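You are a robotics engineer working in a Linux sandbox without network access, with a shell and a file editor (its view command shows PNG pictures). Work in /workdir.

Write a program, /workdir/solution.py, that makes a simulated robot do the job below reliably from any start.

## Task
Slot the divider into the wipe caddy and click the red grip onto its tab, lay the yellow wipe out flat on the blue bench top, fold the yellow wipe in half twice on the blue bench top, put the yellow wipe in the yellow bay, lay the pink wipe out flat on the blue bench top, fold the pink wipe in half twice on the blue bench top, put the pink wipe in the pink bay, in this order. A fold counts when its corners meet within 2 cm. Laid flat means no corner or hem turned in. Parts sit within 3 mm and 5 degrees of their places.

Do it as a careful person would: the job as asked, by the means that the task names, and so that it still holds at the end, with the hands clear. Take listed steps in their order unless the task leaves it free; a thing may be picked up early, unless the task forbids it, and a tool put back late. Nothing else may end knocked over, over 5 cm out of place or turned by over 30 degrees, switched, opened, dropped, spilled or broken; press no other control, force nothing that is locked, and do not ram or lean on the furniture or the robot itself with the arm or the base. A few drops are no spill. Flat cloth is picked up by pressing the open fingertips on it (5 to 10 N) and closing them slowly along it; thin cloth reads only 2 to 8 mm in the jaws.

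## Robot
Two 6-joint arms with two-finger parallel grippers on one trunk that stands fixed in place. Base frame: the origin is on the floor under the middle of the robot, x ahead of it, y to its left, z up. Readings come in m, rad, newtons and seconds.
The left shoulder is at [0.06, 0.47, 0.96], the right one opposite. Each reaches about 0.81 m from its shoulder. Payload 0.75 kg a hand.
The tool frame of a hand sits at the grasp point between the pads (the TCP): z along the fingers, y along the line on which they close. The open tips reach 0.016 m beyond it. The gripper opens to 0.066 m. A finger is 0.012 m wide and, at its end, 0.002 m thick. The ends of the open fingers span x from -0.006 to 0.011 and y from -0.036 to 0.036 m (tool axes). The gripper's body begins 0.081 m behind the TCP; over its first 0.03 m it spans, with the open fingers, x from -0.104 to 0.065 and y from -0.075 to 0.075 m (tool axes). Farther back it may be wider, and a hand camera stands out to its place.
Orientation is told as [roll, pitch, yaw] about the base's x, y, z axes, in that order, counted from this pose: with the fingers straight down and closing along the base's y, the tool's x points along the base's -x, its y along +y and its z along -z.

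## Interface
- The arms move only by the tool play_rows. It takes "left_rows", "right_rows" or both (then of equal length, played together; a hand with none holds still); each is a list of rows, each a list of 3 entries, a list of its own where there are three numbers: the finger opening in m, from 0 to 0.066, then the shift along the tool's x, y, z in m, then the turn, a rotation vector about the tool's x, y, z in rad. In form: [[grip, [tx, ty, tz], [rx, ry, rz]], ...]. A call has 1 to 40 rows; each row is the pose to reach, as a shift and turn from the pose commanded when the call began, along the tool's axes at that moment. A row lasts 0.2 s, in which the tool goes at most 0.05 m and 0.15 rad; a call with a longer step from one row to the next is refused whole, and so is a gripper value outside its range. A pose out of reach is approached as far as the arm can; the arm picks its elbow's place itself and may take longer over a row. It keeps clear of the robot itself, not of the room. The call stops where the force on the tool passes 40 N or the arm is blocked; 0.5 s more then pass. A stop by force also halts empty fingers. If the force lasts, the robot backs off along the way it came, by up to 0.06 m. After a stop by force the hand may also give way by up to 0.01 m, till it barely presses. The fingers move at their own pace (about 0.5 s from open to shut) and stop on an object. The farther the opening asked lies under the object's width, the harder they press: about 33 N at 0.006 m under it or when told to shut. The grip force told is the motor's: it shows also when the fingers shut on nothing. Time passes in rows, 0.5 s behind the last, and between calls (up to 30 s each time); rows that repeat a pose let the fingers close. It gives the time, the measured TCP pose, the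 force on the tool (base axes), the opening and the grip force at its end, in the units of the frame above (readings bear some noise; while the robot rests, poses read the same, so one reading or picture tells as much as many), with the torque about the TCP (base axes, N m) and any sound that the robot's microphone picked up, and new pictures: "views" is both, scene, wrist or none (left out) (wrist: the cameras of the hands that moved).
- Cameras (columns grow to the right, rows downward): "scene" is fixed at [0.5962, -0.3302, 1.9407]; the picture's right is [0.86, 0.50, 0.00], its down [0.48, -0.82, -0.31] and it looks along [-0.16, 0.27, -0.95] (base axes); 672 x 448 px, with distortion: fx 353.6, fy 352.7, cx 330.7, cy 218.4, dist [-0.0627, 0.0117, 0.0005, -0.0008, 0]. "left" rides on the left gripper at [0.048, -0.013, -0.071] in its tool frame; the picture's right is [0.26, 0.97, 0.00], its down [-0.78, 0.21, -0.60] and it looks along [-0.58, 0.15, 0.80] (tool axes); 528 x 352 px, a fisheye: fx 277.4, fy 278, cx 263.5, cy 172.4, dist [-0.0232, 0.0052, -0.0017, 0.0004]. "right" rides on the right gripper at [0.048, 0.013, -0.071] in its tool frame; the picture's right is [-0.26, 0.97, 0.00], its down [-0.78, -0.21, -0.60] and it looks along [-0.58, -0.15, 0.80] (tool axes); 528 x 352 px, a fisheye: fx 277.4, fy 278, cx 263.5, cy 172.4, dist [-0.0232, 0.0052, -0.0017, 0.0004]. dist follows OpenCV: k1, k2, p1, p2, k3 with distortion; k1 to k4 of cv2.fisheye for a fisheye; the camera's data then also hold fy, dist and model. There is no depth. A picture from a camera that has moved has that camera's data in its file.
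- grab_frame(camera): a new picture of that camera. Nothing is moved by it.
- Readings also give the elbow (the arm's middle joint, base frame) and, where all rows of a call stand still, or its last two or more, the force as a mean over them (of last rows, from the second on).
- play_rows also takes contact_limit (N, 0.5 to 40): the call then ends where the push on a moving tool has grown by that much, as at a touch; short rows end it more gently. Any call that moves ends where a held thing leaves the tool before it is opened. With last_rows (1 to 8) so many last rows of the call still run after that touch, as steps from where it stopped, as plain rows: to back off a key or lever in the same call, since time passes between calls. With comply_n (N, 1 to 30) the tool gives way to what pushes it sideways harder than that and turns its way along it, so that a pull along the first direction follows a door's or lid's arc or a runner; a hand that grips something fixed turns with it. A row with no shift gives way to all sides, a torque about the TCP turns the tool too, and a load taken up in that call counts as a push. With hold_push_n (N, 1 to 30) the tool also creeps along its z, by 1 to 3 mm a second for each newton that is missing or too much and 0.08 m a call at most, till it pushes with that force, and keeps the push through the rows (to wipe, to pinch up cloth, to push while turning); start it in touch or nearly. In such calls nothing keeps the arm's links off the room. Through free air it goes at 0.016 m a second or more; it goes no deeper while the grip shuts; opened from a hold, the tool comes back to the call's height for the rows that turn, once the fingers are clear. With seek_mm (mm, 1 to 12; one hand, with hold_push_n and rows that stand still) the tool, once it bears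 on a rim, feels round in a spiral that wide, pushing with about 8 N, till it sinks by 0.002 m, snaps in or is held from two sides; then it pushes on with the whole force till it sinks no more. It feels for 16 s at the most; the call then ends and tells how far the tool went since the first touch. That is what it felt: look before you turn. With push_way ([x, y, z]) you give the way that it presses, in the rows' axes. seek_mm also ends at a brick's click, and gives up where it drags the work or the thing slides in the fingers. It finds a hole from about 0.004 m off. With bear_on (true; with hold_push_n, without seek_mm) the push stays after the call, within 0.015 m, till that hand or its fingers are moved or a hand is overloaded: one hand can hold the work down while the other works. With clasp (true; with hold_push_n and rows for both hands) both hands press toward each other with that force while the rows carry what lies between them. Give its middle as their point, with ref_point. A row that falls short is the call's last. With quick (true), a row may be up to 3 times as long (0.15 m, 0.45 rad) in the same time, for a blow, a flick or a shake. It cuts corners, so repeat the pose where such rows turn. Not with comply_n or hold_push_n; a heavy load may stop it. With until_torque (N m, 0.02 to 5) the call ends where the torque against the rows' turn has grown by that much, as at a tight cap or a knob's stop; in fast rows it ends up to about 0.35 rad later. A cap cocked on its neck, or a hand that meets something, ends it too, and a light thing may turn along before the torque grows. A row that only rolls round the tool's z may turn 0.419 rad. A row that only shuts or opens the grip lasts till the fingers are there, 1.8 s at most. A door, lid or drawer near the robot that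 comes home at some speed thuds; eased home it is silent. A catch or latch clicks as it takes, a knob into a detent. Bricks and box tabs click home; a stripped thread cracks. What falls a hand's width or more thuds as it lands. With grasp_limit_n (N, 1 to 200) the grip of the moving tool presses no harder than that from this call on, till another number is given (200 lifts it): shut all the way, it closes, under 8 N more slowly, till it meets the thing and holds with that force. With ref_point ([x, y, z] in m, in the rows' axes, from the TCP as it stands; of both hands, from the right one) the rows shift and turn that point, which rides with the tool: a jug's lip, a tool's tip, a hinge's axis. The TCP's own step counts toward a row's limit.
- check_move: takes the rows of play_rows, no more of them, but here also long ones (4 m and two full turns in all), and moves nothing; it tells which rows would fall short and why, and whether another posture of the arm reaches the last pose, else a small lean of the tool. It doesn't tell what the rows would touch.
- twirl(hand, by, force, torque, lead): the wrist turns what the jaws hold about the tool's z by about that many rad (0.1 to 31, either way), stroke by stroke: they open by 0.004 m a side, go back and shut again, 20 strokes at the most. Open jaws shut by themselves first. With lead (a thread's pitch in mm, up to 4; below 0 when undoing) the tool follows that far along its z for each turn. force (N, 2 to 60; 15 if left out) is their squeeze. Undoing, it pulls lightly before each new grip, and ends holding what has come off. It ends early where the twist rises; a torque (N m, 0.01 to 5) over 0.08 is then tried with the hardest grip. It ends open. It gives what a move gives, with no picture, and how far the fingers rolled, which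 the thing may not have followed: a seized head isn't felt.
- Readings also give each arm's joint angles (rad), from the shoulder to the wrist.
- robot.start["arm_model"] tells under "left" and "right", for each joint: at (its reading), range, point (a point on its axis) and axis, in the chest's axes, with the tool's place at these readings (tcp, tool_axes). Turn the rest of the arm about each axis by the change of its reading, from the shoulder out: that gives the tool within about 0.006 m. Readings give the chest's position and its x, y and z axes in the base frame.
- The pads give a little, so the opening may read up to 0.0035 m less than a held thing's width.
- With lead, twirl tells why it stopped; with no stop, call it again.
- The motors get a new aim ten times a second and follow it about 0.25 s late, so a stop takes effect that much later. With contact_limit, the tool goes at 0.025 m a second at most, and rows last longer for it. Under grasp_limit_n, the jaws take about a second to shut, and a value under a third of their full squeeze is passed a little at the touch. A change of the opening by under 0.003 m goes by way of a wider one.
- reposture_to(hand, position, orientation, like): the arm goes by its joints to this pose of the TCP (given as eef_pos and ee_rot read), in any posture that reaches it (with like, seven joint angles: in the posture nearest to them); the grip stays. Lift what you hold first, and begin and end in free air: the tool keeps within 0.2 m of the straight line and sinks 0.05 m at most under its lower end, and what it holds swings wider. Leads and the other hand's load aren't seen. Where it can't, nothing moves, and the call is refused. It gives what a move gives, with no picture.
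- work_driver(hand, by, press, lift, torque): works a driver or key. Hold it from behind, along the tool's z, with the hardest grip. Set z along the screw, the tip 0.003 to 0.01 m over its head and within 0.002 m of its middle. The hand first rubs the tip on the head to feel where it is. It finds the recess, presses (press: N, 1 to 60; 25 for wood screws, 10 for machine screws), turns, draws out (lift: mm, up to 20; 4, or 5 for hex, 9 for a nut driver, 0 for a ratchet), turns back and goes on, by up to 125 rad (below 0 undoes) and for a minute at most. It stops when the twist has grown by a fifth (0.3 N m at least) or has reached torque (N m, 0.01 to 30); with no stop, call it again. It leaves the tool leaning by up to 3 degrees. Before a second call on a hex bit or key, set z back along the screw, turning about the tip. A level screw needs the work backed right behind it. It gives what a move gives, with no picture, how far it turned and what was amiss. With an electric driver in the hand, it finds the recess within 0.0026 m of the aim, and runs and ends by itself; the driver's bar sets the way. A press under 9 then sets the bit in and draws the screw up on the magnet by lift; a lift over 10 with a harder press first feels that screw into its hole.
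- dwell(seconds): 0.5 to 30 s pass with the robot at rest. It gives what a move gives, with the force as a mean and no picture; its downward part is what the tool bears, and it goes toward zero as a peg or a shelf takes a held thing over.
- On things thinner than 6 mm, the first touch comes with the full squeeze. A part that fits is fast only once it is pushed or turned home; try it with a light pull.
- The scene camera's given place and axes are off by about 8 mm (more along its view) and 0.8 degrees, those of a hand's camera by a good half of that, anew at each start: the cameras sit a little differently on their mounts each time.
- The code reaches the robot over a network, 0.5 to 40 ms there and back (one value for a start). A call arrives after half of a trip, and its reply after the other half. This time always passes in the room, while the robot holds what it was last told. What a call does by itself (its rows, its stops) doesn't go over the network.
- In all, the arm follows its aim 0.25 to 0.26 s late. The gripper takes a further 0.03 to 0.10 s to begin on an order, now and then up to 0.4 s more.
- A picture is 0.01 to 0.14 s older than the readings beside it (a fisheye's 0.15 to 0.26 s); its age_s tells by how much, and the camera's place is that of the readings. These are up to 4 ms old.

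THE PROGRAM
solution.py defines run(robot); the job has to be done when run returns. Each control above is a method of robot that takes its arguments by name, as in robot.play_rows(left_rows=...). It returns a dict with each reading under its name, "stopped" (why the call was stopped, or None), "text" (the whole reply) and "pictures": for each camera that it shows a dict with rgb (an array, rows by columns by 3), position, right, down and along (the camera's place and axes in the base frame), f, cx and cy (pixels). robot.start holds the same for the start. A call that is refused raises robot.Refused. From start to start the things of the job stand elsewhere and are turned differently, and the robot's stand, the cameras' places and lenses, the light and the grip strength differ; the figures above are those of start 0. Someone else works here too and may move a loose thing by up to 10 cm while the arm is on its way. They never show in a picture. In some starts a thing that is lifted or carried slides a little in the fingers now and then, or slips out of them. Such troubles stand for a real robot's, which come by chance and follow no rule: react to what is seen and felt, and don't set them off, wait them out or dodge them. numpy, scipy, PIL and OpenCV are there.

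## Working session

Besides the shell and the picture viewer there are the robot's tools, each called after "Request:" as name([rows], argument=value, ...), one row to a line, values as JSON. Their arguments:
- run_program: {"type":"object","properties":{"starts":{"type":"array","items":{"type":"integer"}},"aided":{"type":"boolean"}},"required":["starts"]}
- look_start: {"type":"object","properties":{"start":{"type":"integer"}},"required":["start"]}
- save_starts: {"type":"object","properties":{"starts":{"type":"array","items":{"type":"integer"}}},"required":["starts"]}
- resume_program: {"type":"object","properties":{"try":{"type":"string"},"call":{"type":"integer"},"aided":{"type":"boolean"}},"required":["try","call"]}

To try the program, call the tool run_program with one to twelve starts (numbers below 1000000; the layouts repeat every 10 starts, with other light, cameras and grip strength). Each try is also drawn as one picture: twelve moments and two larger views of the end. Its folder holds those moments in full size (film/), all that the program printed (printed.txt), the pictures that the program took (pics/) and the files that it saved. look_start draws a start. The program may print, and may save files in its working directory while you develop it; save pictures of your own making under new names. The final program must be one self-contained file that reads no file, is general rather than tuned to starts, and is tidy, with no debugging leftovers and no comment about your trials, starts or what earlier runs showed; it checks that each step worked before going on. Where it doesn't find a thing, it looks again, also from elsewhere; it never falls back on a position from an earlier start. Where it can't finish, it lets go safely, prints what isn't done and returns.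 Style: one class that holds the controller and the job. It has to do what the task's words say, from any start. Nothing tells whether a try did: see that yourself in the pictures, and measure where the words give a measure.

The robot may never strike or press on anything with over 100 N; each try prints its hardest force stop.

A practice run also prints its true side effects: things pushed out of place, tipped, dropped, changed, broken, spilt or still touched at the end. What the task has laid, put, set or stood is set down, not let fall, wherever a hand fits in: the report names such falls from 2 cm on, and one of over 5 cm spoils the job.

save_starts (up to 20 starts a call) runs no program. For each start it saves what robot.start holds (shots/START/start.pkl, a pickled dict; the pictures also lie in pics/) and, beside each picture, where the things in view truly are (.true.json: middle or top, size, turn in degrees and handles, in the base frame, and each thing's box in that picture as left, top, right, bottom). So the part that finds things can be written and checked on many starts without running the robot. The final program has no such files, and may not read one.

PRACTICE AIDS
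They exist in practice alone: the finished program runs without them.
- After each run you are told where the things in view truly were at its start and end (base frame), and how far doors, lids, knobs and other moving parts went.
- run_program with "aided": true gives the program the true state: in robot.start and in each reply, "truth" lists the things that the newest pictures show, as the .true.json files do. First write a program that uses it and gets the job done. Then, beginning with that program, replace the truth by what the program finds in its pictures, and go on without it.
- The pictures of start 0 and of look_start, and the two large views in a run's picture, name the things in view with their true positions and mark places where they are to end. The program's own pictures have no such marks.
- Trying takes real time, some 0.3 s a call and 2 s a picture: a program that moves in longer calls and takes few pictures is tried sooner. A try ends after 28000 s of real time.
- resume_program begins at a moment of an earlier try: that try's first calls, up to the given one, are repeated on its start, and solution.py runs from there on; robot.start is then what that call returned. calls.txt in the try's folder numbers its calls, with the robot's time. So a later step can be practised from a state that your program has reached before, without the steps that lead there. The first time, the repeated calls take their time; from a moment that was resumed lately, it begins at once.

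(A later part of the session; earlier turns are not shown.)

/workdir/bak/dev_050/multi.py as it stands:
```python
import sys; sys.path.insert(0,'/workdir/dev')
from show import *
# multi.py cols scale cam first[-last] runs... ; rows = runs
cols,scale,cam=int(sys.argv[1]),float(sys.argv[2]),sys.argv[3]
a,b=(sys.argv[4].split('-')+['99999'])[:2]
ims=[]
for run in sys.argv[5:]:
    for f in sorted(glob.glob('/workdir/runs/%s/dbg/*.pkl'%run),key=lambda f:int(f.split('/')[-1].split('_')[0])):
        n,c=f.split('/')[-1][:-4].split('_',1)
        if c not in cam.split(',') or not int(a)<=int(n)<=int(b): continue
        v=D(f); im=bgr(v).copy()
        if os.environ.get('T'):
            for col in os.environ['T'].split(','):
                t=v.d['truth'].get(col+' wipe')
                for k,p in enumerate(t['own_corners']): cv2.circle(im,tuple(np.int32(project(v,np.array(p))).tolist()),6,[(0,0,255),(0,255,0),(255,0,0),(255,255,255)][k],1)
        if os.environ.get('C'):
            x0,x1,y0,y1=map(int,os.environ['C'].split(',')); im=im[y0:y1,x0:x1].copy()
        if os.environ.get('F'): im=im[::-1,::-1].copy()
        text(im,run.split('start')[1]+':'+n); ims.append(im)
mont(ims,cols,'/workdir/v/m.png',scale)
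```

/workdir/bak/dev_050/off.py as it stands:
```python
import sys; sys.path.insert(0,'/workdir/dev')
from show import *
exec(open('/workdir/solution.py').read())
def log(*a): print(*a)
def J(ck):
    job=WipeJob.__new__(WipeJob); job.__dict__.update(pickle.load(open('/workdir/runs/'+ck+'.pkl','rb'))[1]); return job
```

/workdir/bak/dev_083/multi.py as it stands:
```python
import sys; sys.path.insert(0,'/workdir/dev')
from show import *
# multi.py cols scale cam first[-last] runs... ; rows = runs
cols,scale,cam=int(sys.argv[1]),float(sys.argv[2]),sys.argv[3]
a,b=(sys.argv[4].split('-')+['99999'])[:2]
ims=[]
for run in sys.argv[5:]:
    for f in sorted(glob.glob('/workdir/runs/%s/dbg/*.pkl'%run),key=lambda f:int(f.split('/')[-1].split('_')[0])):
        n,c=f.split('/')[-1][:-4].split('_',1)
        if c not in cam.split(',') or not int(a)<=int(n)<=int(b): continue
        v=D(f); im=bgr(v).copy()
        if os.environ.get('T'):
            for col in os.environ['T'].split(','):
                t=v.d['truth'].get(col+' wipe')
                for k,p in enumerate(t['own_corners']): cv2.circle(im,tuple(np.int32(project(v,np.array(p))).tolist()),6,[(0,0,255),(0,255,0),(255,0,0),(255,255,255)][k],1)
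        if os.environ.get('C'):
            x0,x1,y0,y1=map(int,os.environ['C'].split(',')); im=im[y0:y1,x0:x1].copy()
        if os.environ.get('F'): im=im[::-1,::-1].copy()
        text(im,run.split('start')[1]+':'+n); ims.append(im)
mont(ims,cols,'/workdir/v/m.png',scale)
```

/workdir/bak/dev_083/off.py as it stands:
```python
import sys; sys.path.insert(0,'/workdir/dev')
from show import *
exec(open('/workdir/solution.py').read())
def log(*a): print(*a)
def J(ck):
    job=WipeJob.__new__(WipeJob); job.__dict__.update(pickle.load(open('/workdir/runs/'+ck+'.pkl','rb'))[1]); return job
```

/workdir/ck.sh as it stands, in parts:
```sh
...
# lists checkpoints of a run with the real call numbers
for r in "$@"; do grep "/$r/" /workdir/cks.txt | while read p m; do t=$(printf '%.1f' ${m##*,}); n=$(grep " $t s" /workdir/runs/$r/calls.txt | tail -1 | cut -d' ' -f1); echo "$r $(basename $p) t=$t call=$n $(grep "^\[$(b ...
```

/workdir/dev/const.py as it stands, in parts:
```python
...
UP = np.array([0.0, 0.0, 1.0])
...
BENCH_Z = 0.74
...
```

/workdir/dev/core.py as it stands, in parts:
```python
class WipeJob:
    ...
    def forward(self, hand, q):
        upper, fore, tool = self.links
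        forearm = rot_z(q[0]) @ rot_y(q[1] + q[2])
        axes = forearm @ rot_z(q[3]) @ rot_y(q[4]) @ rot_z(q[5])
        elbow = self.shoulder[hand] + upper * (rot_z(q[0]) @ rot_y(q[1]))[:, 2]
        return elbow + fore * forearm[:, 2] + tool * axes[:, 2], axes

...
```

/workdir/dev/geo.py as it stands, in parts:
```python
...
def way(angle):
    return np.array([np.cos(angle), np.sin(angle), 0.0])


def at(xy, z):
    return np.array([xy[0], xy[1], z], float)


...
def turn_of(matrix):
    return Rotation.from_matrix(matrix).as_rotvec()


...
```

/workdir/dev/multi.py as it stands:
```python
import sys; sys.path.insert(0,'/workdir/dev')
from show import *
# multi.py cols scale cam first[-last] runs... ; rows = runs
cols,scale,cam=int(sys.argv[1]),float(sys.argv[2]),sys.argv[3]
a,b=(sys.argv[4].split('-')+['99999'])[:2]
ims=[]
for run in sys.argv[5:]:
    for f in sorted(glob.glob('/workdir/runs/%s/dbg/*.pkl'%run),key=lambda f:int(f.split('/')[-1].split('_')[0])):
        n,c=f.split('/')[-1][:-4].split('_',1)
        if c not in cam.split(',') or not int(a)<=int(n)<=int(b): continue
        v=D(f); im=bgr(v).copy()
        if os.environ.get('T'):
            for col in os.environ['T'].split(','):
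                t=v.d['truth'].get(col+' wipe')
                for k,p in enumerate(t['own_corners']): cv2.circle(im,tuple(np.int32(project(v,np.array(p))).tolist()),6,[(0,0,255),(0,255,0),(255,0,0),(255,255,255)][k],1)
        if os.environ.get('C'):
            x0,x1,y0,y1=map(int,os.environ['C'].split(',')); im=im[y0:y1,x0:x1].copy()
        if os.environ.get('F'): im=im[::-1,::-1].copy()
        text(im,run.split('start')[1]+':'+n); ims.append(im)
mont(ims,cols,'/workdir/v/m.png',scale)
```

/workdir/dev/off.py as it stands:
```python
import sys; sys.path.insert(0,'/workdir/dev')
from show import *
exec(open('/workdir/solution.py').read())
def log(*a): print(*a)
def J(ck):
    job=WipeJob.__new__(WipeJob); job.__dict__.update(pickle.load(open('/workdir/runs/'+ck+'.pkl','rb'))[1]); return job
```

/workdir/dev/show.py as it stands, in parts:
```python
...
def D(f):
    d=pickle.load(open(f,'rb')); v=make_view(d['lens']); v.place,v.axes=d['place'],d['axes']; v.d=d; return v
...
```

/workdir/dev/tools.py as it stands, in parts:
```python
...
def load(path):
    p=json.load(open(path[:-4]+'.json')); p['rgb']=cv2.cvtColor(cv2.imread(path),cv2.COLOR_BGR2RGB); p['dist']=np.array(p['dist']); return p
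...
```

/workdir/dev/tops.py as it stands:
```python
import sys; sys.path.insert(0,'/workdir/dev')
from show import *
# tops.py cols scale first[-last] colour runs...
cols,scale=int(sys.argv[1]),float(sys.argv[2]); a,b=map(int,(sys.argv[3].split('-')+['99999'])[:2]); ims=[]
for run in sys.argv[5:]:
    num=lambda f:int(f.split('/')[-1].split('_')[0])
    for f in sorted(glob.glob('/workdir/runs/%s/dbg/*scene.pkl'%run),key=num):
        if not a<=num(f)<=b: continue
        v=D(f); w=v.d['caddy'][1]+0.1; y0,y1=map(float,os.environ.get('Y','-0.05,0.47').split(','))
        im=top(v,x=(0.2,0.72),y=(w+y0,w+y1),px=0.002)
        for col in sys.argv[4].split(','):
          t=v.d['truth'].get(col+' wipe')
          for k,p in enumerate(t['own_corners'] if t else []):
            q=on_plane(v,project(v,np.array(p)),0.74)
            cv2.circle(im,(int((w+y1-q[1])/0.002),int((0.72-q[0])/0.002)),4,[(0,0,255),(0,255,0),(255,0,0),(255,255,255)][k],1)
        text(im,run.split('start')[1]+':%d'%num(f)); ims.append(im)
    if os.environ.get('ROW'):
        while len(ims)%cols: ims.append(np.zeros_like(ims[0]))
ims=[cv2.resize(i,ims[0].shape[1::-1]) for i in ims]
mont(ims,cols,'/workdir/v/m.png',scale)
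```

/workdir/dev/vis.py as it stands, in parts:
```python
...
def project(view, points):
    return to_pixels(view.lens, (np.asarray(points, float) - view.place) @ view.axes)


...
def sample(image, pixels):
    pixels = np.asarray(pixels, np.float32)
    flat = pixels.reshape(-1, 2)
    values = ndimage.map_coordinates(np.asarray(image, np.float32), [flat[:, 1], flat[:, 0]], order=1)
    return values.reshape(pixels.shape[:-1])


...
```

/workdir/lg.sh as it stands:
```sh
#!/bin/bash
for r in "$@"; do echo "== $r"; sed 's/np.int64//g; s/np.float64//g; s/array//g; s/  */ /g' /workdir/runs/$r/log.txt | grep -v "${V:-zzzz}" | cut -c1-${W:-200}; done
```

View /workdir/v/m.png

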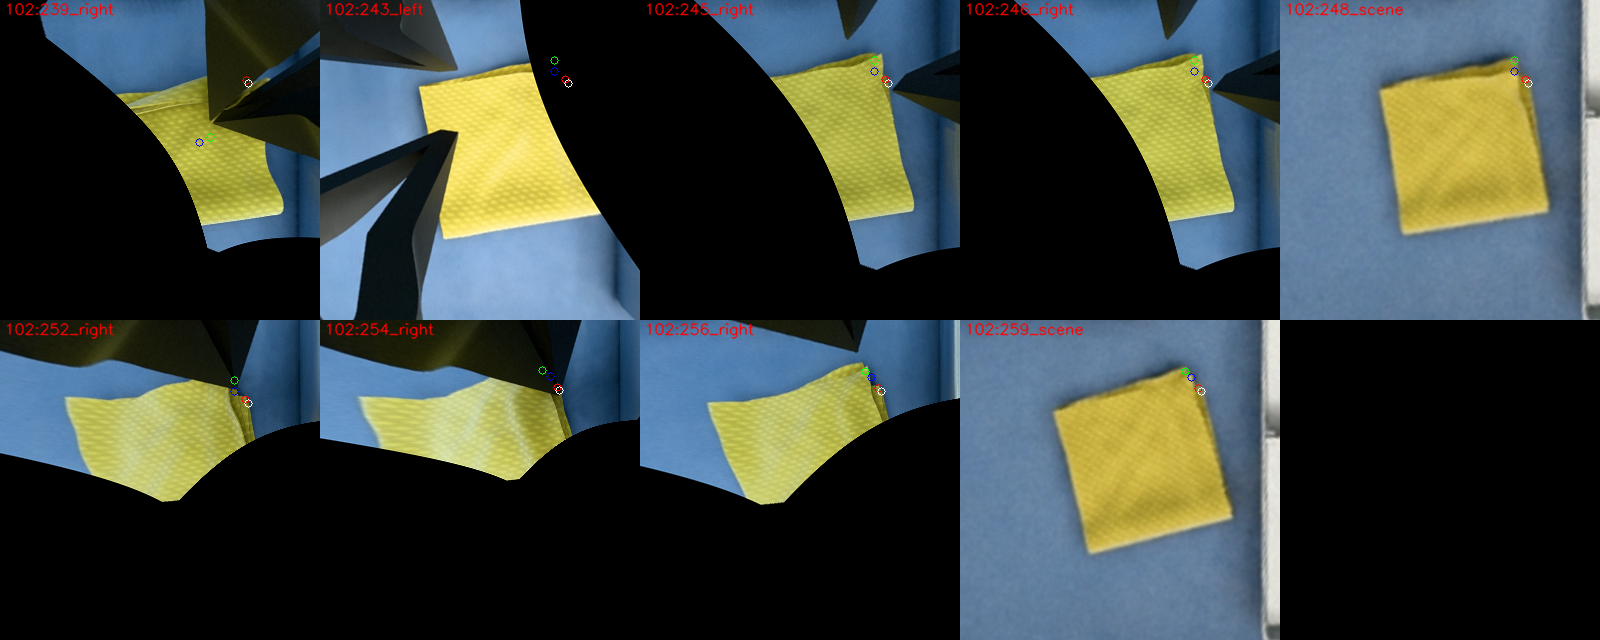

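```bash
cd /workdir; grep -h 'corner left\|corner right' runs/086_start2/log.txt runs/088_start2/log.txt | cut -c1-120; grep QUAD runs/086_start2/log.txt | sed -n '17p' | cut -c1-200; cat > dev/t_roll.py <<'EOF'
exec(open('/workdir/dev/off.py').read())
def borders(view, colour, start, along, across, offsets, reach=0.04):
    steps = np.arange(-reach, reach, 0.0005)
    pixels = project(view, start + offsets[:, None, None] * across + steps[:, None] * along)
    cloth, bare = (sample(mask, pixels) > 0.5 for mask in (getattr(view, colour), view.blue))
    ends = cloth[:, :-7] & ~cloth[:, 1:-6] & bare[:, 7:]
    return np.array([(offset, steps[np.flatnonzero(line)[-1]]) for offset, line in zip(offsets, ends) if line.any()]).reshape(-1, 2)
def depth(view, colour, far, ahead):
    across, offsets = np.cross(UP, ahead), np.arange(-0.07, 0.07, 0.002)
    f = borders(view, colour, at(far, BENCH_Z + 0.003), ahead, across, offsets, 0.025)
    n = borders(view, colour, at(far, BENCH_Z + 0.008) - 0.155 * ahead, -ahead, across, offsets, 0.03)
    if min(len(f), len(n)) < 6: return None
    fit = least_squares(lambda x: np.r_[f[:, 1] - x[0] - x[2] * f[:, 0], n[:, 1] - x[1] + x[2] * n[:, 0]], [np.median(f[:, 1]), np.median(n[:, 1]), 0], loss='cauchy', f_scale=0.002)
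    return (1000 * (0.155 + fit.x[0] + fit.x[1])).round(1), (1000 * (0.155 + np.median(f[:, 1]) + np.median(n[:, 1]))).round(1), np.degrees(fit.x[2]).round(1), len(f), (1000 * f[:, 0].mean()).round(), len(n), (1000 * n[:, 0].mean()).round()
for f,col,note in (('086_start2/dbg/233_right','yellow',''),('086_start2/dbg/235_right','yellow',''),('086_start2/dbg/237_right','yellow','final 158'),('099_start2/dbg/239_left','yellow','145'),('099_start2/dbg/241_right','yellow',''),('099_start2/dbg/243_right','yellow',''),('099_start2/dbg/245_right','yellow','final 151'),('100_start2/dbg/239_right','yellow',''),('100_start2/dbg/241_right','yellow',''),('100_start2/dbg/243_right','yellow','final 146'),
   ('086_start2/dbg/446_right','pink',''),('086_start2/dbg/448_right','pink',''),('086_start2/dbg/450_right','pink','final 0'),('089_start2/dbg/237_right','yellow',''),('088_start2/dbg/238_right','yellow','final 0'),('090_start2/dbg/238_right','yellow','final 0'),('102_start2/dbg/239_right','yellow','final +18')):
    v=D('/workdir/runs/'+f+'.pkl'); C=np.array(v.d['truth'][col+' wipe']['own_corners']); c=C[np.argmin(C[:,2])]
    ahead=way(np.radians(4)); far=c+0.072*np.cross(UP,ahead)+0.003*ahead
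    print(f, depth(v,col,far,ahead), note)
EOF
python3 dev/t_roll.py | sed 's/np.float64//g'
```

```text
[181 336s 1027r] corner left 2 5 truth (0, [-4, -1, 1])
[182 336s 1028r] corner right 3 0 truth (1, [-1, 7, 11])
[188 344s 1059r] corner left 4 -9 truth (3, [-7, -4, 1])
[189 344s 1060r] corner right 4 4 truth (2, [-5, 0, 1])
[191 347s 1072r] corner left -1 0 truth (3, [-6, -4, 1])
[192 347s 1073r] corner right 1 1 truth (2, [-4, 1, 1])
[218 401s 1177r] corner left 2 4 truth (2, [10, -145, 1])
[219 401s 1178r] corner right 2 1 truth (2, [-3, 1, 1])
[231 420s 1263r] corner left -1 18 truth (3, [10, -140, 1])
[394 732s 2531r] corner left 3 8 truth (2, [-1, -4, 9])
[395 732s 2532r] corner right 3 2 truth (1, [-3, 2, 3])
[401 740s 2573r] corner left -3 -11 truth (3, [-5, -1, 1])
[402 740s 2574r] corner right -8 8 truth (0, [-10, 5, 18])
[404 743s 2590r] corner left -3 -1 truth (3, [-6, 0, 1])
[405 743s 2591r] corner right 3 3 truth (0, [-6, 6, 16])
[431 798s 2737r] corner left 0 4 truth (1, [19, -134, 21])
[432 798s 2738r] corner right 2 -1 truth (0, [-6, -1, 5])
[444 816s 2853r] corner left 2 1 truth (3, [-1, -145, 1])
[221 403s 16r] corner right 1 1 truth (1, [2, -1, 2])
[228 410s 43r] corner left 6 -5 truth (1, [20, -124, 42])
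[234 419s 91r] corner left -4 6 truth (0, [9, -143, 3])
[458 833s 2933r] QUAD ([[386, -47], [537, -38], [520, 111], [374, 96]], 'sides', [151, 150, 147, 143], 'gaps', [4, 10, 5, 4], 'bends', [1, 1, 1, 1])
086_start2/dbg/233_right ((164.0), (165.0), (0.6), 43, (26.0), 29, (-42.0)) 
086_start2/dbg/235_right ((165.2), (164.3), (-4.0), 64, (5.0), 9, (-62.0)) 
086_start2/dbg/237_right ((157.8), (158.0), (0.1), 60, (1.0), 14, (-57.0)) final 158
099_start2/dbg/239_left ((155.4), (156.0), (-2.2), 45, (12.0), 11, (24.0)) 145
099_start2/dbg/241_right ((157.4), (157.0), (-3.6), 70, (-1.0), 14, (-57.0)) 
099_start2/dbg/243_right ((156.7), (155.5), (-3.7), 70, (-1.0), 13, (-58.0)) 
099_start2/dbg/245_right ((153.0), (151.8), (-2.4), 56, (-1.0), 13, (-58.0)) final 151
100_start2/dbg/239_right ((154.0), (153.5), (-3.6), 69, (0.0), 16, (-55.0)) 
100_start2/dbg/241_right ((146.9), (145.0), (-4.2), 67, (2.0), 17, (-54.0)) 
100_start2/dbg/243_right None final 146
086_start2/dbg/446_right ((156.2), (156.5), (-1.4), 24, (44.0), 58, (-13.0)) 
086_start2/dbg/448_right ((148.9), (151.5), (1.7), 49, (20.0), 24, (-47.0)) 
086_start2/dbg/450_right ((143.4), (147.5), (4.5), 49, (20.0), 24, (-47.0)) final 0
089_start2/dbg/237_right ((171.5), (154.5), (-9.6), 12, (31.0), 26, (-45.0)) 
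088_start2/dbg/238_right ((150.4), (145.0), (-4.0), 51, (18.0), 30, (-41.0)) final 0
090_start2/dbg/238_right ((154.4), (155.5), (-2.0), 44, (-27.0), 61, (-10.0)) final 0
102_start2/dbg/239_right ((140.5), (132.8), (-5.5), 46, (15.0), 28, (-43.0)) final +18
```

```bash
cd /workdir; for s in 8 9; do grep -h 'TROUBLE\|SCRATCH\|RELAY\|STATE\|QUAD\|edges\|slid\|FAILED' runs/086_start$s/log.txt | sed 's/np.float64//g; s/array//g' | cut -c1-175; echo; done; python3 dev/tops.py 6 1.0 90 yellow 086_start8 086_start9
```

```text
[86 149s 237r] STATE yellow [[373, 626, 5], [381, 518, 5], [481, 390, 3], [325, 536, 5]] open 0.27 top 53 sides [102, 108, 162, 214] xy 260 3d 260
[86 149s 237r] QUAD None
[86 149s 237r] edges []
[86 149s 237r] SCRATCH
[101 191s 411r] TROUBLE no corner of the wipe shows
[109 213s 497r] STATE yellow [[256, 185, 23], [425, 176, 1], [524, 218, 2], [468, 208, 7]] open 0.29 top 39 sides [214, 171, 108, 57] xy 270 3d 271
[109 213s 497r] QUAD None
[109 213s 497r] edges []
[109 213s 497r] SCRATCH
[169 334s 1075r] STATE yellow [[521, 246, 1], [425, -32, 1], [280, 20, 4], [282, 273, 13]] open 0.78 top 24 sides [241, 294, 154, 253] xy 337 3d 337
[169 334s 1075r] QUAD ([[238, 17], [449, -44], [531, 237], [270, 280]], 'sides', [220, 293, 264, 265], 'gaps', [3, 4, 4, 11], 'bends', [6, 2, 2, 5])
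[169 334s 1075r] edges [(-0.3, (0.015)), (1.4, (0.054)), (3.0, (0.041))]
[184 355s 1141r] RELAY
[191 374s 1202r] STATE yellow [[522, 271, 1], [470, -17, 1], [306, 7, 9], [280, 286, 7]] open 0.82 top 16 sides [243, 293, 166, 280] xy 358 3d 358
[191 374s 1202r] QUAD ([[278, -7], [494, -21], [531, 262], [268, 284]], 'sides', [217, 285, 264, 292], 'gaps', [14, 4, 3, 11], 'bends', [3, 3, 5, 5])
[191 374s 1202r] SCRATCH
[249 499s 1844r] STATE yellow [[512, 253, 6], [475, -30, 1], [250, 22, 7], [274, 259, 11]] open 0.76 top 25 sides [238, 285, 231, 238] xy 352 3d 352
[249 499s 1844r] QUAD ([[246, 45], [482, -33], [530, 247], [272, 264]], 'sides', [248, 284, 258, 221], 'gaps', [2, 13, 5, 5], 'bends', [32, 5, 2, 2])
[249 499s 1844r] edges [(-0.2, (0.023)), (1.5, (0.036)), (3.0, (0.044)), (-1.7, (0.067))]
[258 513s 1889r] TROUBLE the wipe is not in the fingers
[265 527s 1936r] STATE yellow [[510, 255, 3], [475, -32, 1], [260, 18, 1], [277, 260, 11]] open 0.76 top 21 sides [233, 289, 221, 243] xy 353 3d 353
[265 527s 1936r] QUAD ([[258, 41], [474, -39], [533, 252], [271, 265]], 'sides', [230, 297, 262, 225], 'gaps', [1, 12, 11, 8], 'bends', [28, 4, 3, 3])
[265 527s 1936r] edges [(-0.2, (0.027)), (1.5, (0.042)), (3.0, (0.041)), (-1.7, (0.072))]
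[281 547s 2021r] RELAY
[288 567s 2098r] STATE yellow [[254, 302, 9], [280, 17, 8], [554, 63, 28], [544, 326, 4]] open 0.97 top 28 sides [291, 286, 279, 264] xy 406 3d 406
[288 567s 2098r] QUAD ([[280, 17], [563, 40], [538, 329], [251, 305]], 'sides', [284, 290, 288, 290], 'gaps', [1, 22, 8, 7], 'bends', [5, 7, 3, 3])
[288 567s 2098r] edges [(1.7, (0.018)), (-3.0, (0.008))]
[294 579s 2121r] TROUBLE the fingers have met something
[302 601s 2164r] STATE yellow [[254, 302, 9], [280, 17, 8], [554, 63, 28], [544, 326, 4]] open 0.97 top 28 sides [291, 286, 279, 264] xy 406 3d 406
[302 601s 2164r] QUAD ([[280, 17], [563, 40], [538, 329], [251, 305]], 'sides', [284, 290, 288, 290], 'gaps', [2, 22, 8, 7], 'bends', [5, 7, 4, 3])
[302 601s 2164r] SCRATCH
[362 730s 2793r] STATE yellow [[281, 278, 7], [573, 277, 1], [554, -16, 1], [273, 12, 8]] open 0.96 top 15 sides [266, 292, 294, 282] xy 401 3d 401
[362 730s 2793r] QUAD ([[280, -8], [552, -15], [569, 276], [274, 276]], 'sides', [273, 291, 294, 285], 'gaps', [6, 7, 6, 6], 'bends', [3, 3, 2, 5])
[362 730s 2793r] edges [(-0.0, (0.022)), (1.6, (0.014)), (-1.6, (0.03)), (-3.1, (0.019))]
[368 742s 2824r] slid {'left': ([ 1.5,  0.2, -0.2]), 'right': ([ 8.1, -1.7, -0.1])}
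[371 750s 2843r] STATE yellow [[238, 275, -33], [513, 287, 1], [511, -4, 1], [243, -2, -31]] open 0.9 top 8 sides [277, 277, 291, 270] xy 396 3d 397
[371 750s 2843r] QUAD ([[246, -12], [511, -6], [507, 285], [254, 275]], 'sides', [264, 291, 253, 287], 'gaps', [1, 9, 5, 1], 'bends', [3, 2, 2, 5])
[371 750s 2843r] edges [(0.0, (0.029)), (1.6, (0.037)), (-1.5, (0.04)), (3.1, (0.023))]
[380 764s 2890r] TROUBLE the wipe is not in the fingers
[387 778s 2946r] STATE yellow [[237, 274, -24], [510, 284, 1], [521, -3, 1], [244, -6, -20]] open 0.92 top 9 sides [280, 274, 287, 278] xy 397 3d 398
[387 778s 2946r] QUAD ([[247, -15], [517, -4], [511, 286], [254, 274]], 'sides', [270, 289, 258, 289], 'gaps', [5, 6, 11, 0], 'bends', [2, 2, 2, 8])
[387 778s 2946r] edges [(0.0, (0.028)), (-1.5, (0.026)), (-3.1, (0.009)), (1.6, (0.035))]
[402 800s 3037r] RELAY
[409 819s 3113r] STATE yellow [[578, 305, 3], [296, 292, 9], [291, 12, 9], [578, 19, 10]] open 0.99 top 17 sides [286, 282, 280, 287] xy 410 3d 410
[409 819s 3113r] QUAD ([[287, 11], [577, 13], [572, 305], [280, 300]], 'sides', [289, 291, 292, 290], 'gaps', [3, 10, 6, 12], 'bends', [2, 6, 2, 3])
[409 819s 3113r] FAILED the yellow wipe does not lie folded in its bay

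[99 174s 266r] STATE yellow [[318, 520, 5], [332, 418, 5], [422, 281, 1], [254, 417, 2]] open 0.29 top 54 sides [121, 103, 164, 216] xy 261 3d 261
[99 174s 266r] QUAD None
[99 174s 266r] edges []
[99 174s 266r] SCRATCH
[164 299s 860r] STATE yellow [[577, 208, 1], [298, 178, 9], [293, -90, 13], [571, -83, 2]] open 0.93 top 18 sides [291, 281, 268, 278] xy 412 3d 412
[164 299s 860r] QUAD ([[298, -82], [573, -85], [582, 204], [290, 185]], 'sides', [274, 288, 293, 267], 'gaps', [1, 5, 9, 8], 'bends', [3, 4, 2, 2])
[164 299s 860r] edges [(-0.0, (0.016)), (-1.6, (0.022)), (1.7, (0.023)), (-3.1, (0.038))]
[181 321s 943r] RELAY
[188 339s 1009r] STATE yellow [[285, 194, 10], [572, 196, 1], [584, -93, 5], [298, -89, 13]] open 0.98 top 13 sides [283, 287, 289, 286] xy 414 3d 414
[188 339s 1009r] QUAD ([[289, -98], [581, -97], [573, 192], [285, 189]], 'sides', [292, 288, 287, 288], 'gaps', [12, 3, 4, 1], 'bends', [1, 2, 3, 2])
[188 339s 1009r] edges [(0.0, (0.011)), (1.6, (0.012)), (-1.6, (0.028)), (-3.1, (0.03))]
[204 361s 1079r] RELAY
[211 380s 1138r] STATE yellow [[580, 195, 1], [298, 188, 8], [281, -93, 12], [559, -82, 1]] open 0.99 top 12 sides [278, 282, 282, 278] xy 415 3d 415
[211 380s 1138r] QUAD ([[280, -94], [571, -99], [580, 191], [289, 195]], 'sides', [291, 290, 291, 289], 'gaps', [6, 12, 6, 9], 'bends', [4, 1, 2, 1])
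[211 380s 1138r] SCRATCH
[271 506s 1754r] STATE yellow [[559, 177, 4], [511, -103, 1], [252, -96, 12], [279, 153, 11]] open 0.88 top 24 sides [281, 284, 259, 250] xy 411 3d 411
[271 506s 1754r] QUAD ([[262, -70], [525, -121], [564, 173], [273, 163]], 'sides', [268, 296, 291, 233], 'gaps', [3, 15, 8, 8], 'bends', [20, 4, 2, 4])
[271 506s 1754r] edges [(-0.1, (0.024)), (1.6, (0.027)), (-1.6, (0.052)), (3.1, (0.051))]
[286 526s 1826r] RELAY
[293 545s 1891r] STATE yellow [[287, 194, 3], [297, -83, 8], [573, -105, 8], [570, 173, 1]] open 0.98 top 13 sides [284, 277, 277, 278] xy 414 3d 414
[293 545s 1891r] QUAD ([[282, -99], [574, -105], [575, 180], [287, 192]], 'sides', [292, 285, 288, 291], 'gaps', [14, 3, 7, 5], 'bends', [2, 3, 2, 1])
[293 545s 1891r] edges [(0.0, (0.031)), (1.5, (0.027))]
[308 566s 1963r] RELAY
[315 584s 2034r] STATE yellow [[569, 215, 4], [565, -60, 1], [288, -91, 6], [294, 182, 10]] open 0.98 top 10 sides [277, 275, 279, 273] xy 415 3d 415
[315 584s 2034r] QUAD ([[289, -94], [579, -76], [570, 211], [283, 196]], 'sides', [291, 286, 288, 290], 'gaps', [4, 13, 4, 12], 'bends', [2, 2, 3, 1])
[315 584s 2034r] edges []
[315 584s 2034r] SCRATCH
[337 639s 2311r] TROUBLE the wipe is not in the fingers
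[345 662s 2418r] STATE yellow [[443, 87, 4], [392, 156, 1], [276, 132, 44], [394, 83, 5]] open 0.34 top 44 sides [49, 86, 126, 134] xy 173 3d 178
[345 662s 2418r] QUAD None
[345 662s 2418r] SCRATCH
[409 785s 3077r] STATE yellow [[282, -87, 4], [557, -60, 10], [572, 215, 7], [287, 196, 1]] open 0.98 top 11 sides [283, 276, 275, 286] xy 419 3d 419
[409 785s 3077r] QUAD ([[283, -88], [570, -76], [572, 212], [282, 200]], 'sides', [288, 289, 291, 288], 'gaps', [3, 12, 3, 7], 'bends', [2, 2, 2, 3])
[409 785s 3077r] edges [(1.6, (0.025)), (3.1, (0.025))]
[423 806s 3156r] RELAY
[430 825s 3224r] STATE yellow [[580, -95, 9], [559, 184, 10], [284, 191, 5], [308, -80, 1]] open 0.97 top 10 sides [273, 280, 275, 272] xy 412 3d 412
[430 825s 3224r] QUAD ([[289, -98], [580, -97], [575, 192], [286, 194]], 'sides', [291, 288, 289, 292], 'gaps', [17, 4, 10, 7], 'bends', [2, 1, 2, 4])
[430 825s 3224r] edges [(0.0, (0.027)), (1.6, (0.034))]
[446 846s 3296r] RELAY
[453 865s 3360r] STATE yellow [[286, -94, 5], [289, 183, 1], [566, 209, 1], [532, -40, 1]] open 0.96 top 11 sides [252, 277, 278, 251] xy 413 3d 413
[453 865s 3360r] QUAD ([[287, -101], [573, -78], [567, 207], [276, 191]], 'sides', [287, 286, 291, 292], 'gaps', [7, 39, 8, 11], 'bends', [27, 27, 2, 2])
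[453 865s 3360r] FAILED the yellow wipe does not lie folded in its bay
```

View /workdir/v/m.png

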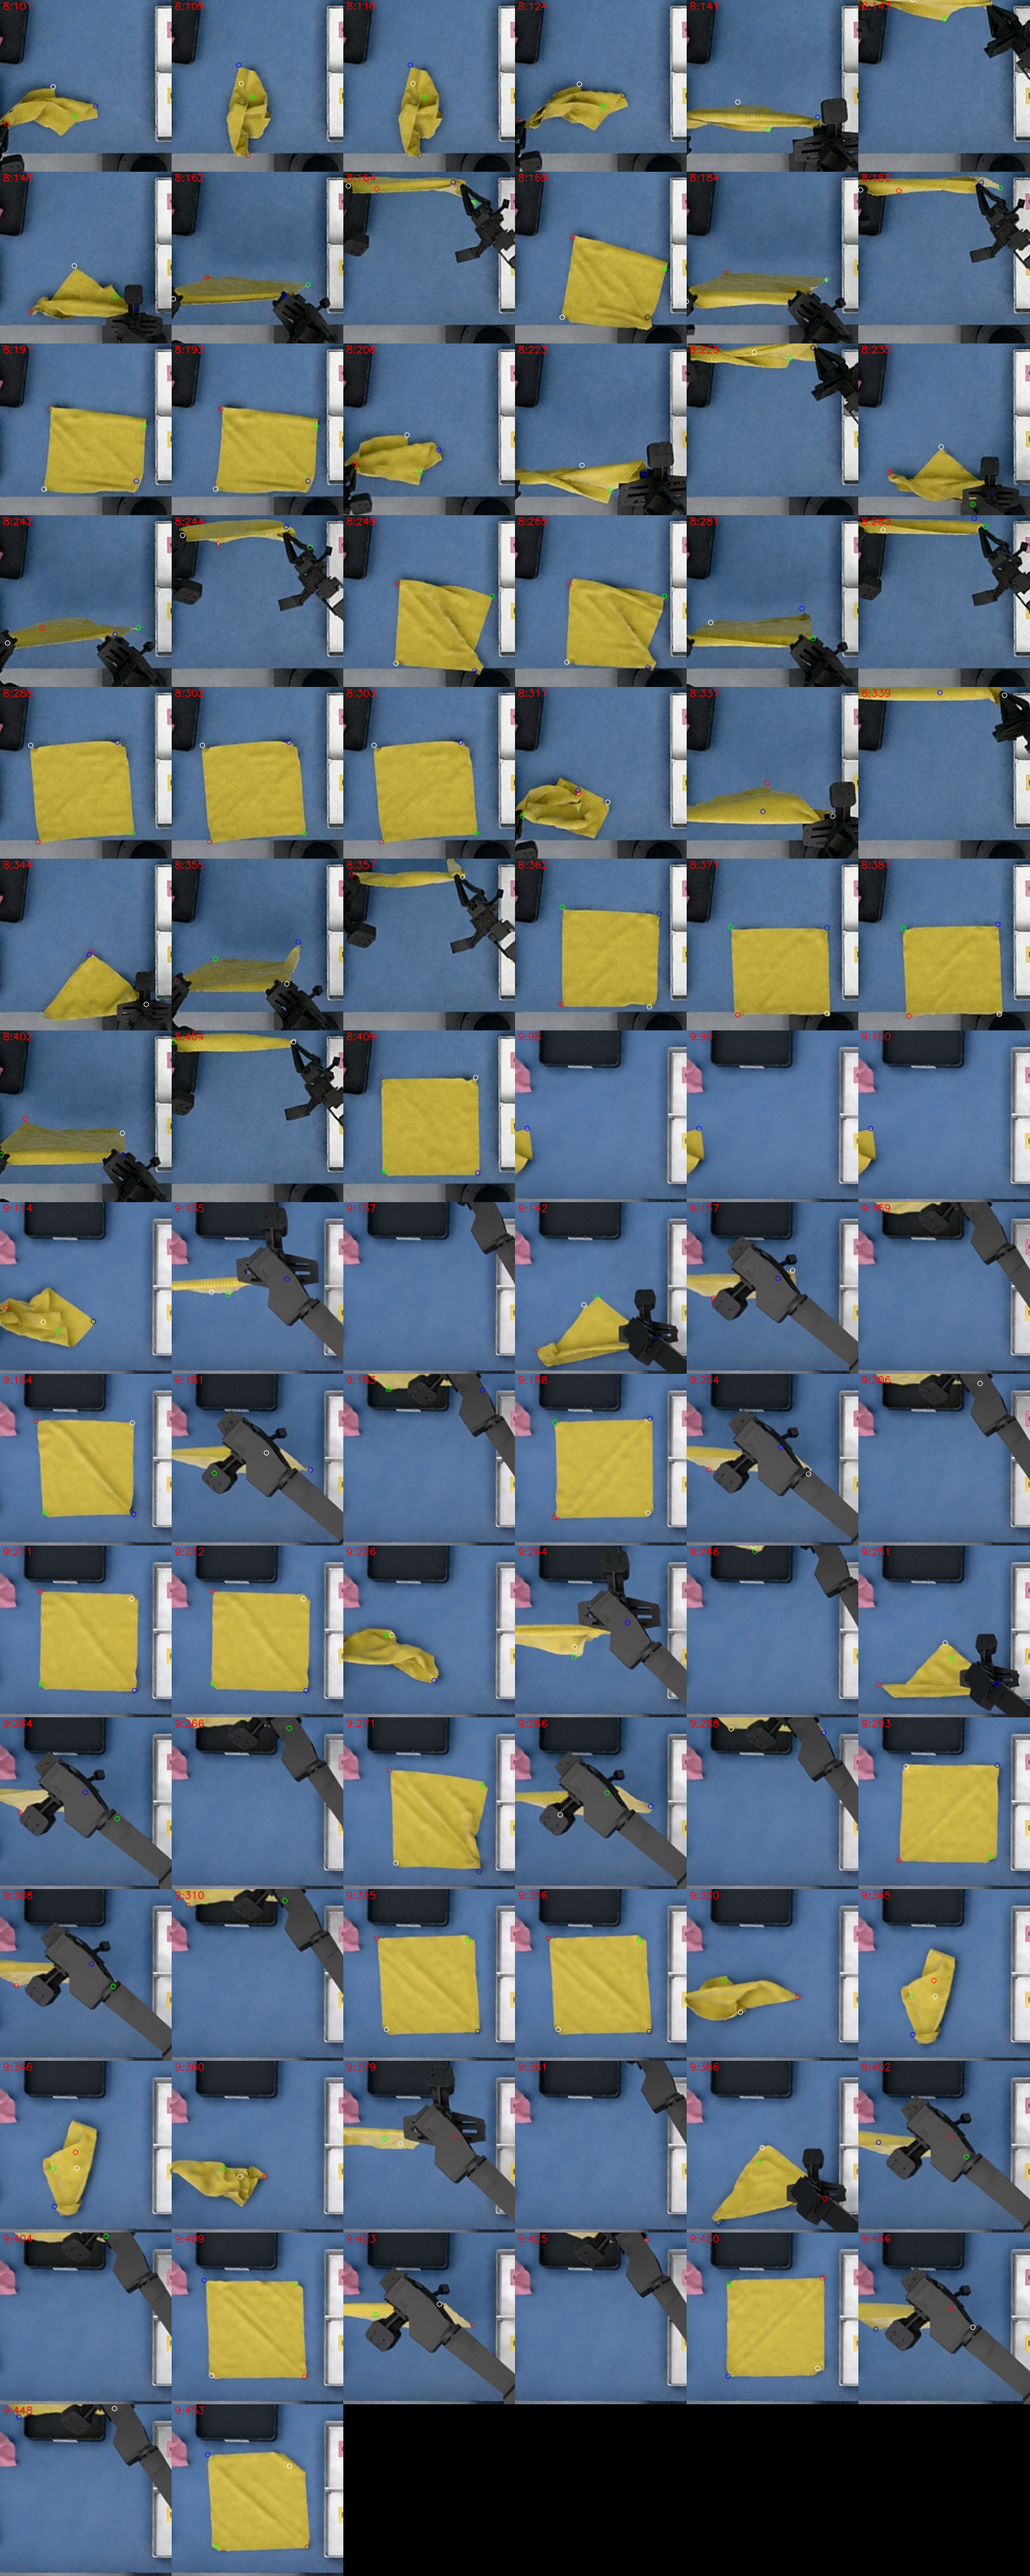

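```bash
cd /workdir; cat > dev/t_pl.py <<'EOF'
exec(open('/workdir/dev/off.py').read())
for run in sys.argv[3:]:
    job=J(run+'/ck_25'); f=open('/workdir/runs/%s/plays.pkl'%run,'rb')
    try:
        while True:
            n,h,q,cmd,goal,F,M,hold,r=pickle.load(f)
            if int(sys.argv[1])<=n<=int(sys.argv[2]):
                p,R=job.forward(h,q+job.offset[h]); g,G=job.forward(h,goal+job.offset[h])
                print(run,n,(1000*(p-g)).round(1),np.degrees(turn_of(R@G.T)).round(1),(1000*g).round(),F,M,hold)
    except EOFError: pass
EOF
python3 dev/t_pl.py 36 45 086_start0 086_start2 086_start8 086_start9; python3 dev/multi.py 3 1.0 right 32-50 086_start0; grep -n 'down\|pinched\|catch' runs/086_start8/log.txt | sed 's/np.float64//g; s/array//g' | awk -F'[][ ]' '$2>250 && $2<385' | cut -c1-170
```

```text
086_start0 36 [ 0.1 -0.4 -8.1] [-0.1  0.9  0.1] [ 617. -429.  850.] [4.4, 0.6, -6.8] [0.02, -0.09, 0.01] 0
086_start0 37 [-2.2 -1.  -5.6] [-0.1  0.5 -0.1] [ 452. -248.  850.] [10.8, 5.7, -4.6] [-0.03, -0.06, -0.05] 0
086_start0 41 [ 0.   0.4 -0.2] [0.1 0.1 0.3] [ 452. -248.  832.] [-0.2, 0.2, 2.6] [-0.1, 0.06, 0.06] 0
086_start0 42 [1.1 0.8 2.6] [ 0.4 -0.3 -0.1] [ 452. -248.  812.] [-9.7, -5.6, 5.7] [0.33, -0.06, 0.14] 1
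086_start0 43 [ 1.4  0.9 17.7] [ 0.5 -0.4 -0. ] [ 452. -248.  790.] [-12.7, -7.8, 29.8] [-0.4, 0.56, 0.09] 0
086_start0 44 [ 1.7  1.  17.5] [ 0.5 -0.6 -0. ] [ 452. -248.  790.] [-2.6, -2.5, 35.6] [-0.54, 0.56, 0.13] 1
086_start0 45 [ 1.7  1.1 17.6] [ 0.5 -0.6 -0. ] [ 452. -248.  790.] [-15.3, -8.3, 30.1] [-0.14, -0.01, 0.13] 0
086_start2 36 [ 0.1 -0.5 -1.9] [-0.   0.3  0.1] [ 451. -375.  853.] [-0.7, 1.1, -6.9] [-0.01, -0.14, -0.05] 0
086_start2 37 [ 0.1 -0.8 -2.6] [-0.1  0.  -0.2] [ 509. -198.  853.] [-12.9, -8.8, -0.7] [0.11, -0.05, -0.14] 0
086_start2 41 [-0.  -0.7 -1.7] [-0.1  0.  -0.2] [ 509. -198.  835.] [2.4, 0.8, 3.4] [0.01, 0.14, -0.08] 0
086_start2 42 [ 0.2 -0.1 -0.3] [-0.  -0.   0.1] [ 509. -198.  815.] [-6.5, -3.7, 1.6] [-0.03, 0.11, 0.08] 1
086_start2 43 [ 0.3  0.  -0.2] [-0.1 -0.   0.2] [ 509. -198.  793.] [0.0, 0.9, 4.9] [0.06, 0.12, 0.11] 0
086_start2 44 [ 0.2 -0.  -0.3] [ 0.1 -0.1  0.2] [ 509. -198.  793.] [-6.0, -3.9, 10.8] [0.18, -0.22, 0.07] 1
086_start2 45 [ 0.2 -0.  -0.3] [ 0.1 -0.1  0.2] [ 509. -198.  793.] [3.5, 1.6, 6.0] [-0.13, 0.17, 0.0] 0
086_start8 36 [ -2.3  -1.1 -12.5] [-0.3  1.2 -0.2] [ 670. -320.  850.] [-1.4, -0.4, -5.8] [0.01, -0.16, -0.08] 0
086_start8 37 [-2.7 -0.  -9.7] [-0.7  0.4 -0.2] [ 501. -153.  848.] [15.6, 8.1, -4.1] [-0.15, 0.12, -0.07] 0
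086_start8 41 [-1.9  1.9 -1.6] [-0.2  0.   0.5] [ 501. -153.  830.] [0.6, 0.8, 3.6] [-0.13, 0.05, -0.05] 0
086_start8 42 [ 0.3  0.  -2.4] [-0.1  0.1  0.2] [ 501. -153.  810.] [-7.0, -4.1, 2.9] [-0.12, 0.11, 0.14] 1
086_start8 43 [-0.4  0.6 -0.1] [ 0.1 -0.   0.1] [ 501. -153.  788.] [3.8, 1.6, 5.7] [-0.34, 0.15, -0.04] 0
086_start8 44 [-0.3  0.6 -0.3] [ 0.2 -0.1  0.2] [ 501. -153.  788.] [-1.9, -3.0, 12.4] [-0.25, 0.14, -0.02] 1
086_start8 45 [-0.3  0.7 -0.2] [ 0.2 -0.1  0.2] [ 501. -153.  788.] [1.6, -0.1, 6.4] [-0.24, -0.07, 0.04] 0
086_start9 36 [-1.3 -1.  -7.8] [-0.2  0.8  0.1] [ 585. -414.  852.] [-0.2, -0.1, -5.5] [0.09, -0.13, -0.09] 0
086_start9 37 [-1.2  0.3 -4.1] [-0.3  0.4 -0.4] [ 454. -249.  852.] [11.2, 6.4, -4.1] [-0.08, 0.05, -0.15] 0
086_start9 41 [-0.6  0.6  0.3] [-0.1  0.  -0.1] [ 454. -249.  834.] [1.6, 0.0, 3.5] [-0.1, 0.05, -0.08] 0
086_start9 42 [ 0.4 -0.  -1.3] [0.  0.2 0.1] [ 454. -249.  814.] [-10.3, -5.7, 0.8] [-0.03, -0.14, -0.02] 1
086_start9 43 [-0.  -0.5  0.2] [-0.  -0.   0.2] [ 454. -249.  792.] [0.5, -0.9, 4.9] [0.1, 0.11, 0.15] 0
086_start9 44 [ 0.1 -0.4 -0. ] [ 0.  -0.2  0. ] [ 454. -249.  792.] [-5.4, -3.8, 12.0] [0.05, -0.19, 0.05] 1
086_start9 45 [ 0.1 -0.3 -0. ] [ 0.  -0.1  0. ] [ 454. -249.  792.] [2.4, 1.3, 6.7] [-0.14, 0.05, 0.07] 0
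97:[253 506s 1857r] catch right scene->wrist [ 4. -2.] out -1.13 truth (1, [4, -2, 1])
98:[254 506s 1858r] catch left scene->wrist [5. 3.] out 0.76 truth (0, [-17, 4, 6])
99:[255 508s 1863r] down {'right': ([-1.4, 0.7, 2.6], (0.17)), 'left': ([-1.4, 0.3, -1.1], (0.06))}
100:[258 513s 1889r] pinched [0.0, 0.0022]
107:[269 534s 1948r] catch right scene->wrist [-0. -4.] out -1.01 truth (1, [4, -2, 1])
108:[270 534s 1950r] catch left scene->wrist [6. 1.] out 0.58 truth (0, [-20, 8, 3])
109:[271 536s 1956r] down {'right': ([-0.7, -0.4, 2.7], (0.17)), 'left': ([-2.4, -0.7, -1.1], (0.06))}
110:[274 540s 1979r] pinched [0.0018, 0.0026]
119:[292 575s 2110r] catch right scene->wrist [-7.  1.] out -2.26 truth (1, [5, -1, 8])
120:[293 575s 2112r] catch left scene->wrist [-3.  9.] out 2.51 truth (0, [6, -3, 9])
122:[294 579s 2121r] down {'right': ([0.8, -2.1, 30.6], (0.06)), 'left': ([0.8, -5.5, 37.1], (0.06))}
131:[307 611s 2184r] down {'left': ([-3.3, -0.6, -0.4], (0.0))}
132:[310 620s 2230r] pinched [0.0028]
134:[320 656s 2412r] catch right scene->wrist [18.  1.] out -1.41 truth (3, [4, -1, 13])
135:[321 657s 2423r] down {'right': ([-0.8, 3.0, 6.5], (0.72))}
136:[324 662s 2453r] pinched [0.0018]
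139:[347 697s 2638r] catch left scene->wrist [7. 1.] out 0.06 truth (0, [4, 2, 16])
140:[348 698s 2647r] down {'left': ([-2.6, 2.9, -0.3], (0.06))}
141:[351 703s 2670r] pinched [0.0016]
154:[375 758s 2858r] catch right scene->wrist [ 1. -4.] out -0.84 truth (2, [5, -2, 1])
155:[376 758s 2860r] catch left scene->wrist [9. 6.] out 0.88 truth (1, [9, -1, 1])
156:[377 760s 2867r] down {'right': ([-0.7, 1.6, 3.8], (0.31)), 'left': ([-1.4, -0.3, -1.4], (0.06))}
157:[380 764s 2890r] pinched [0.0, 0.0018]
```

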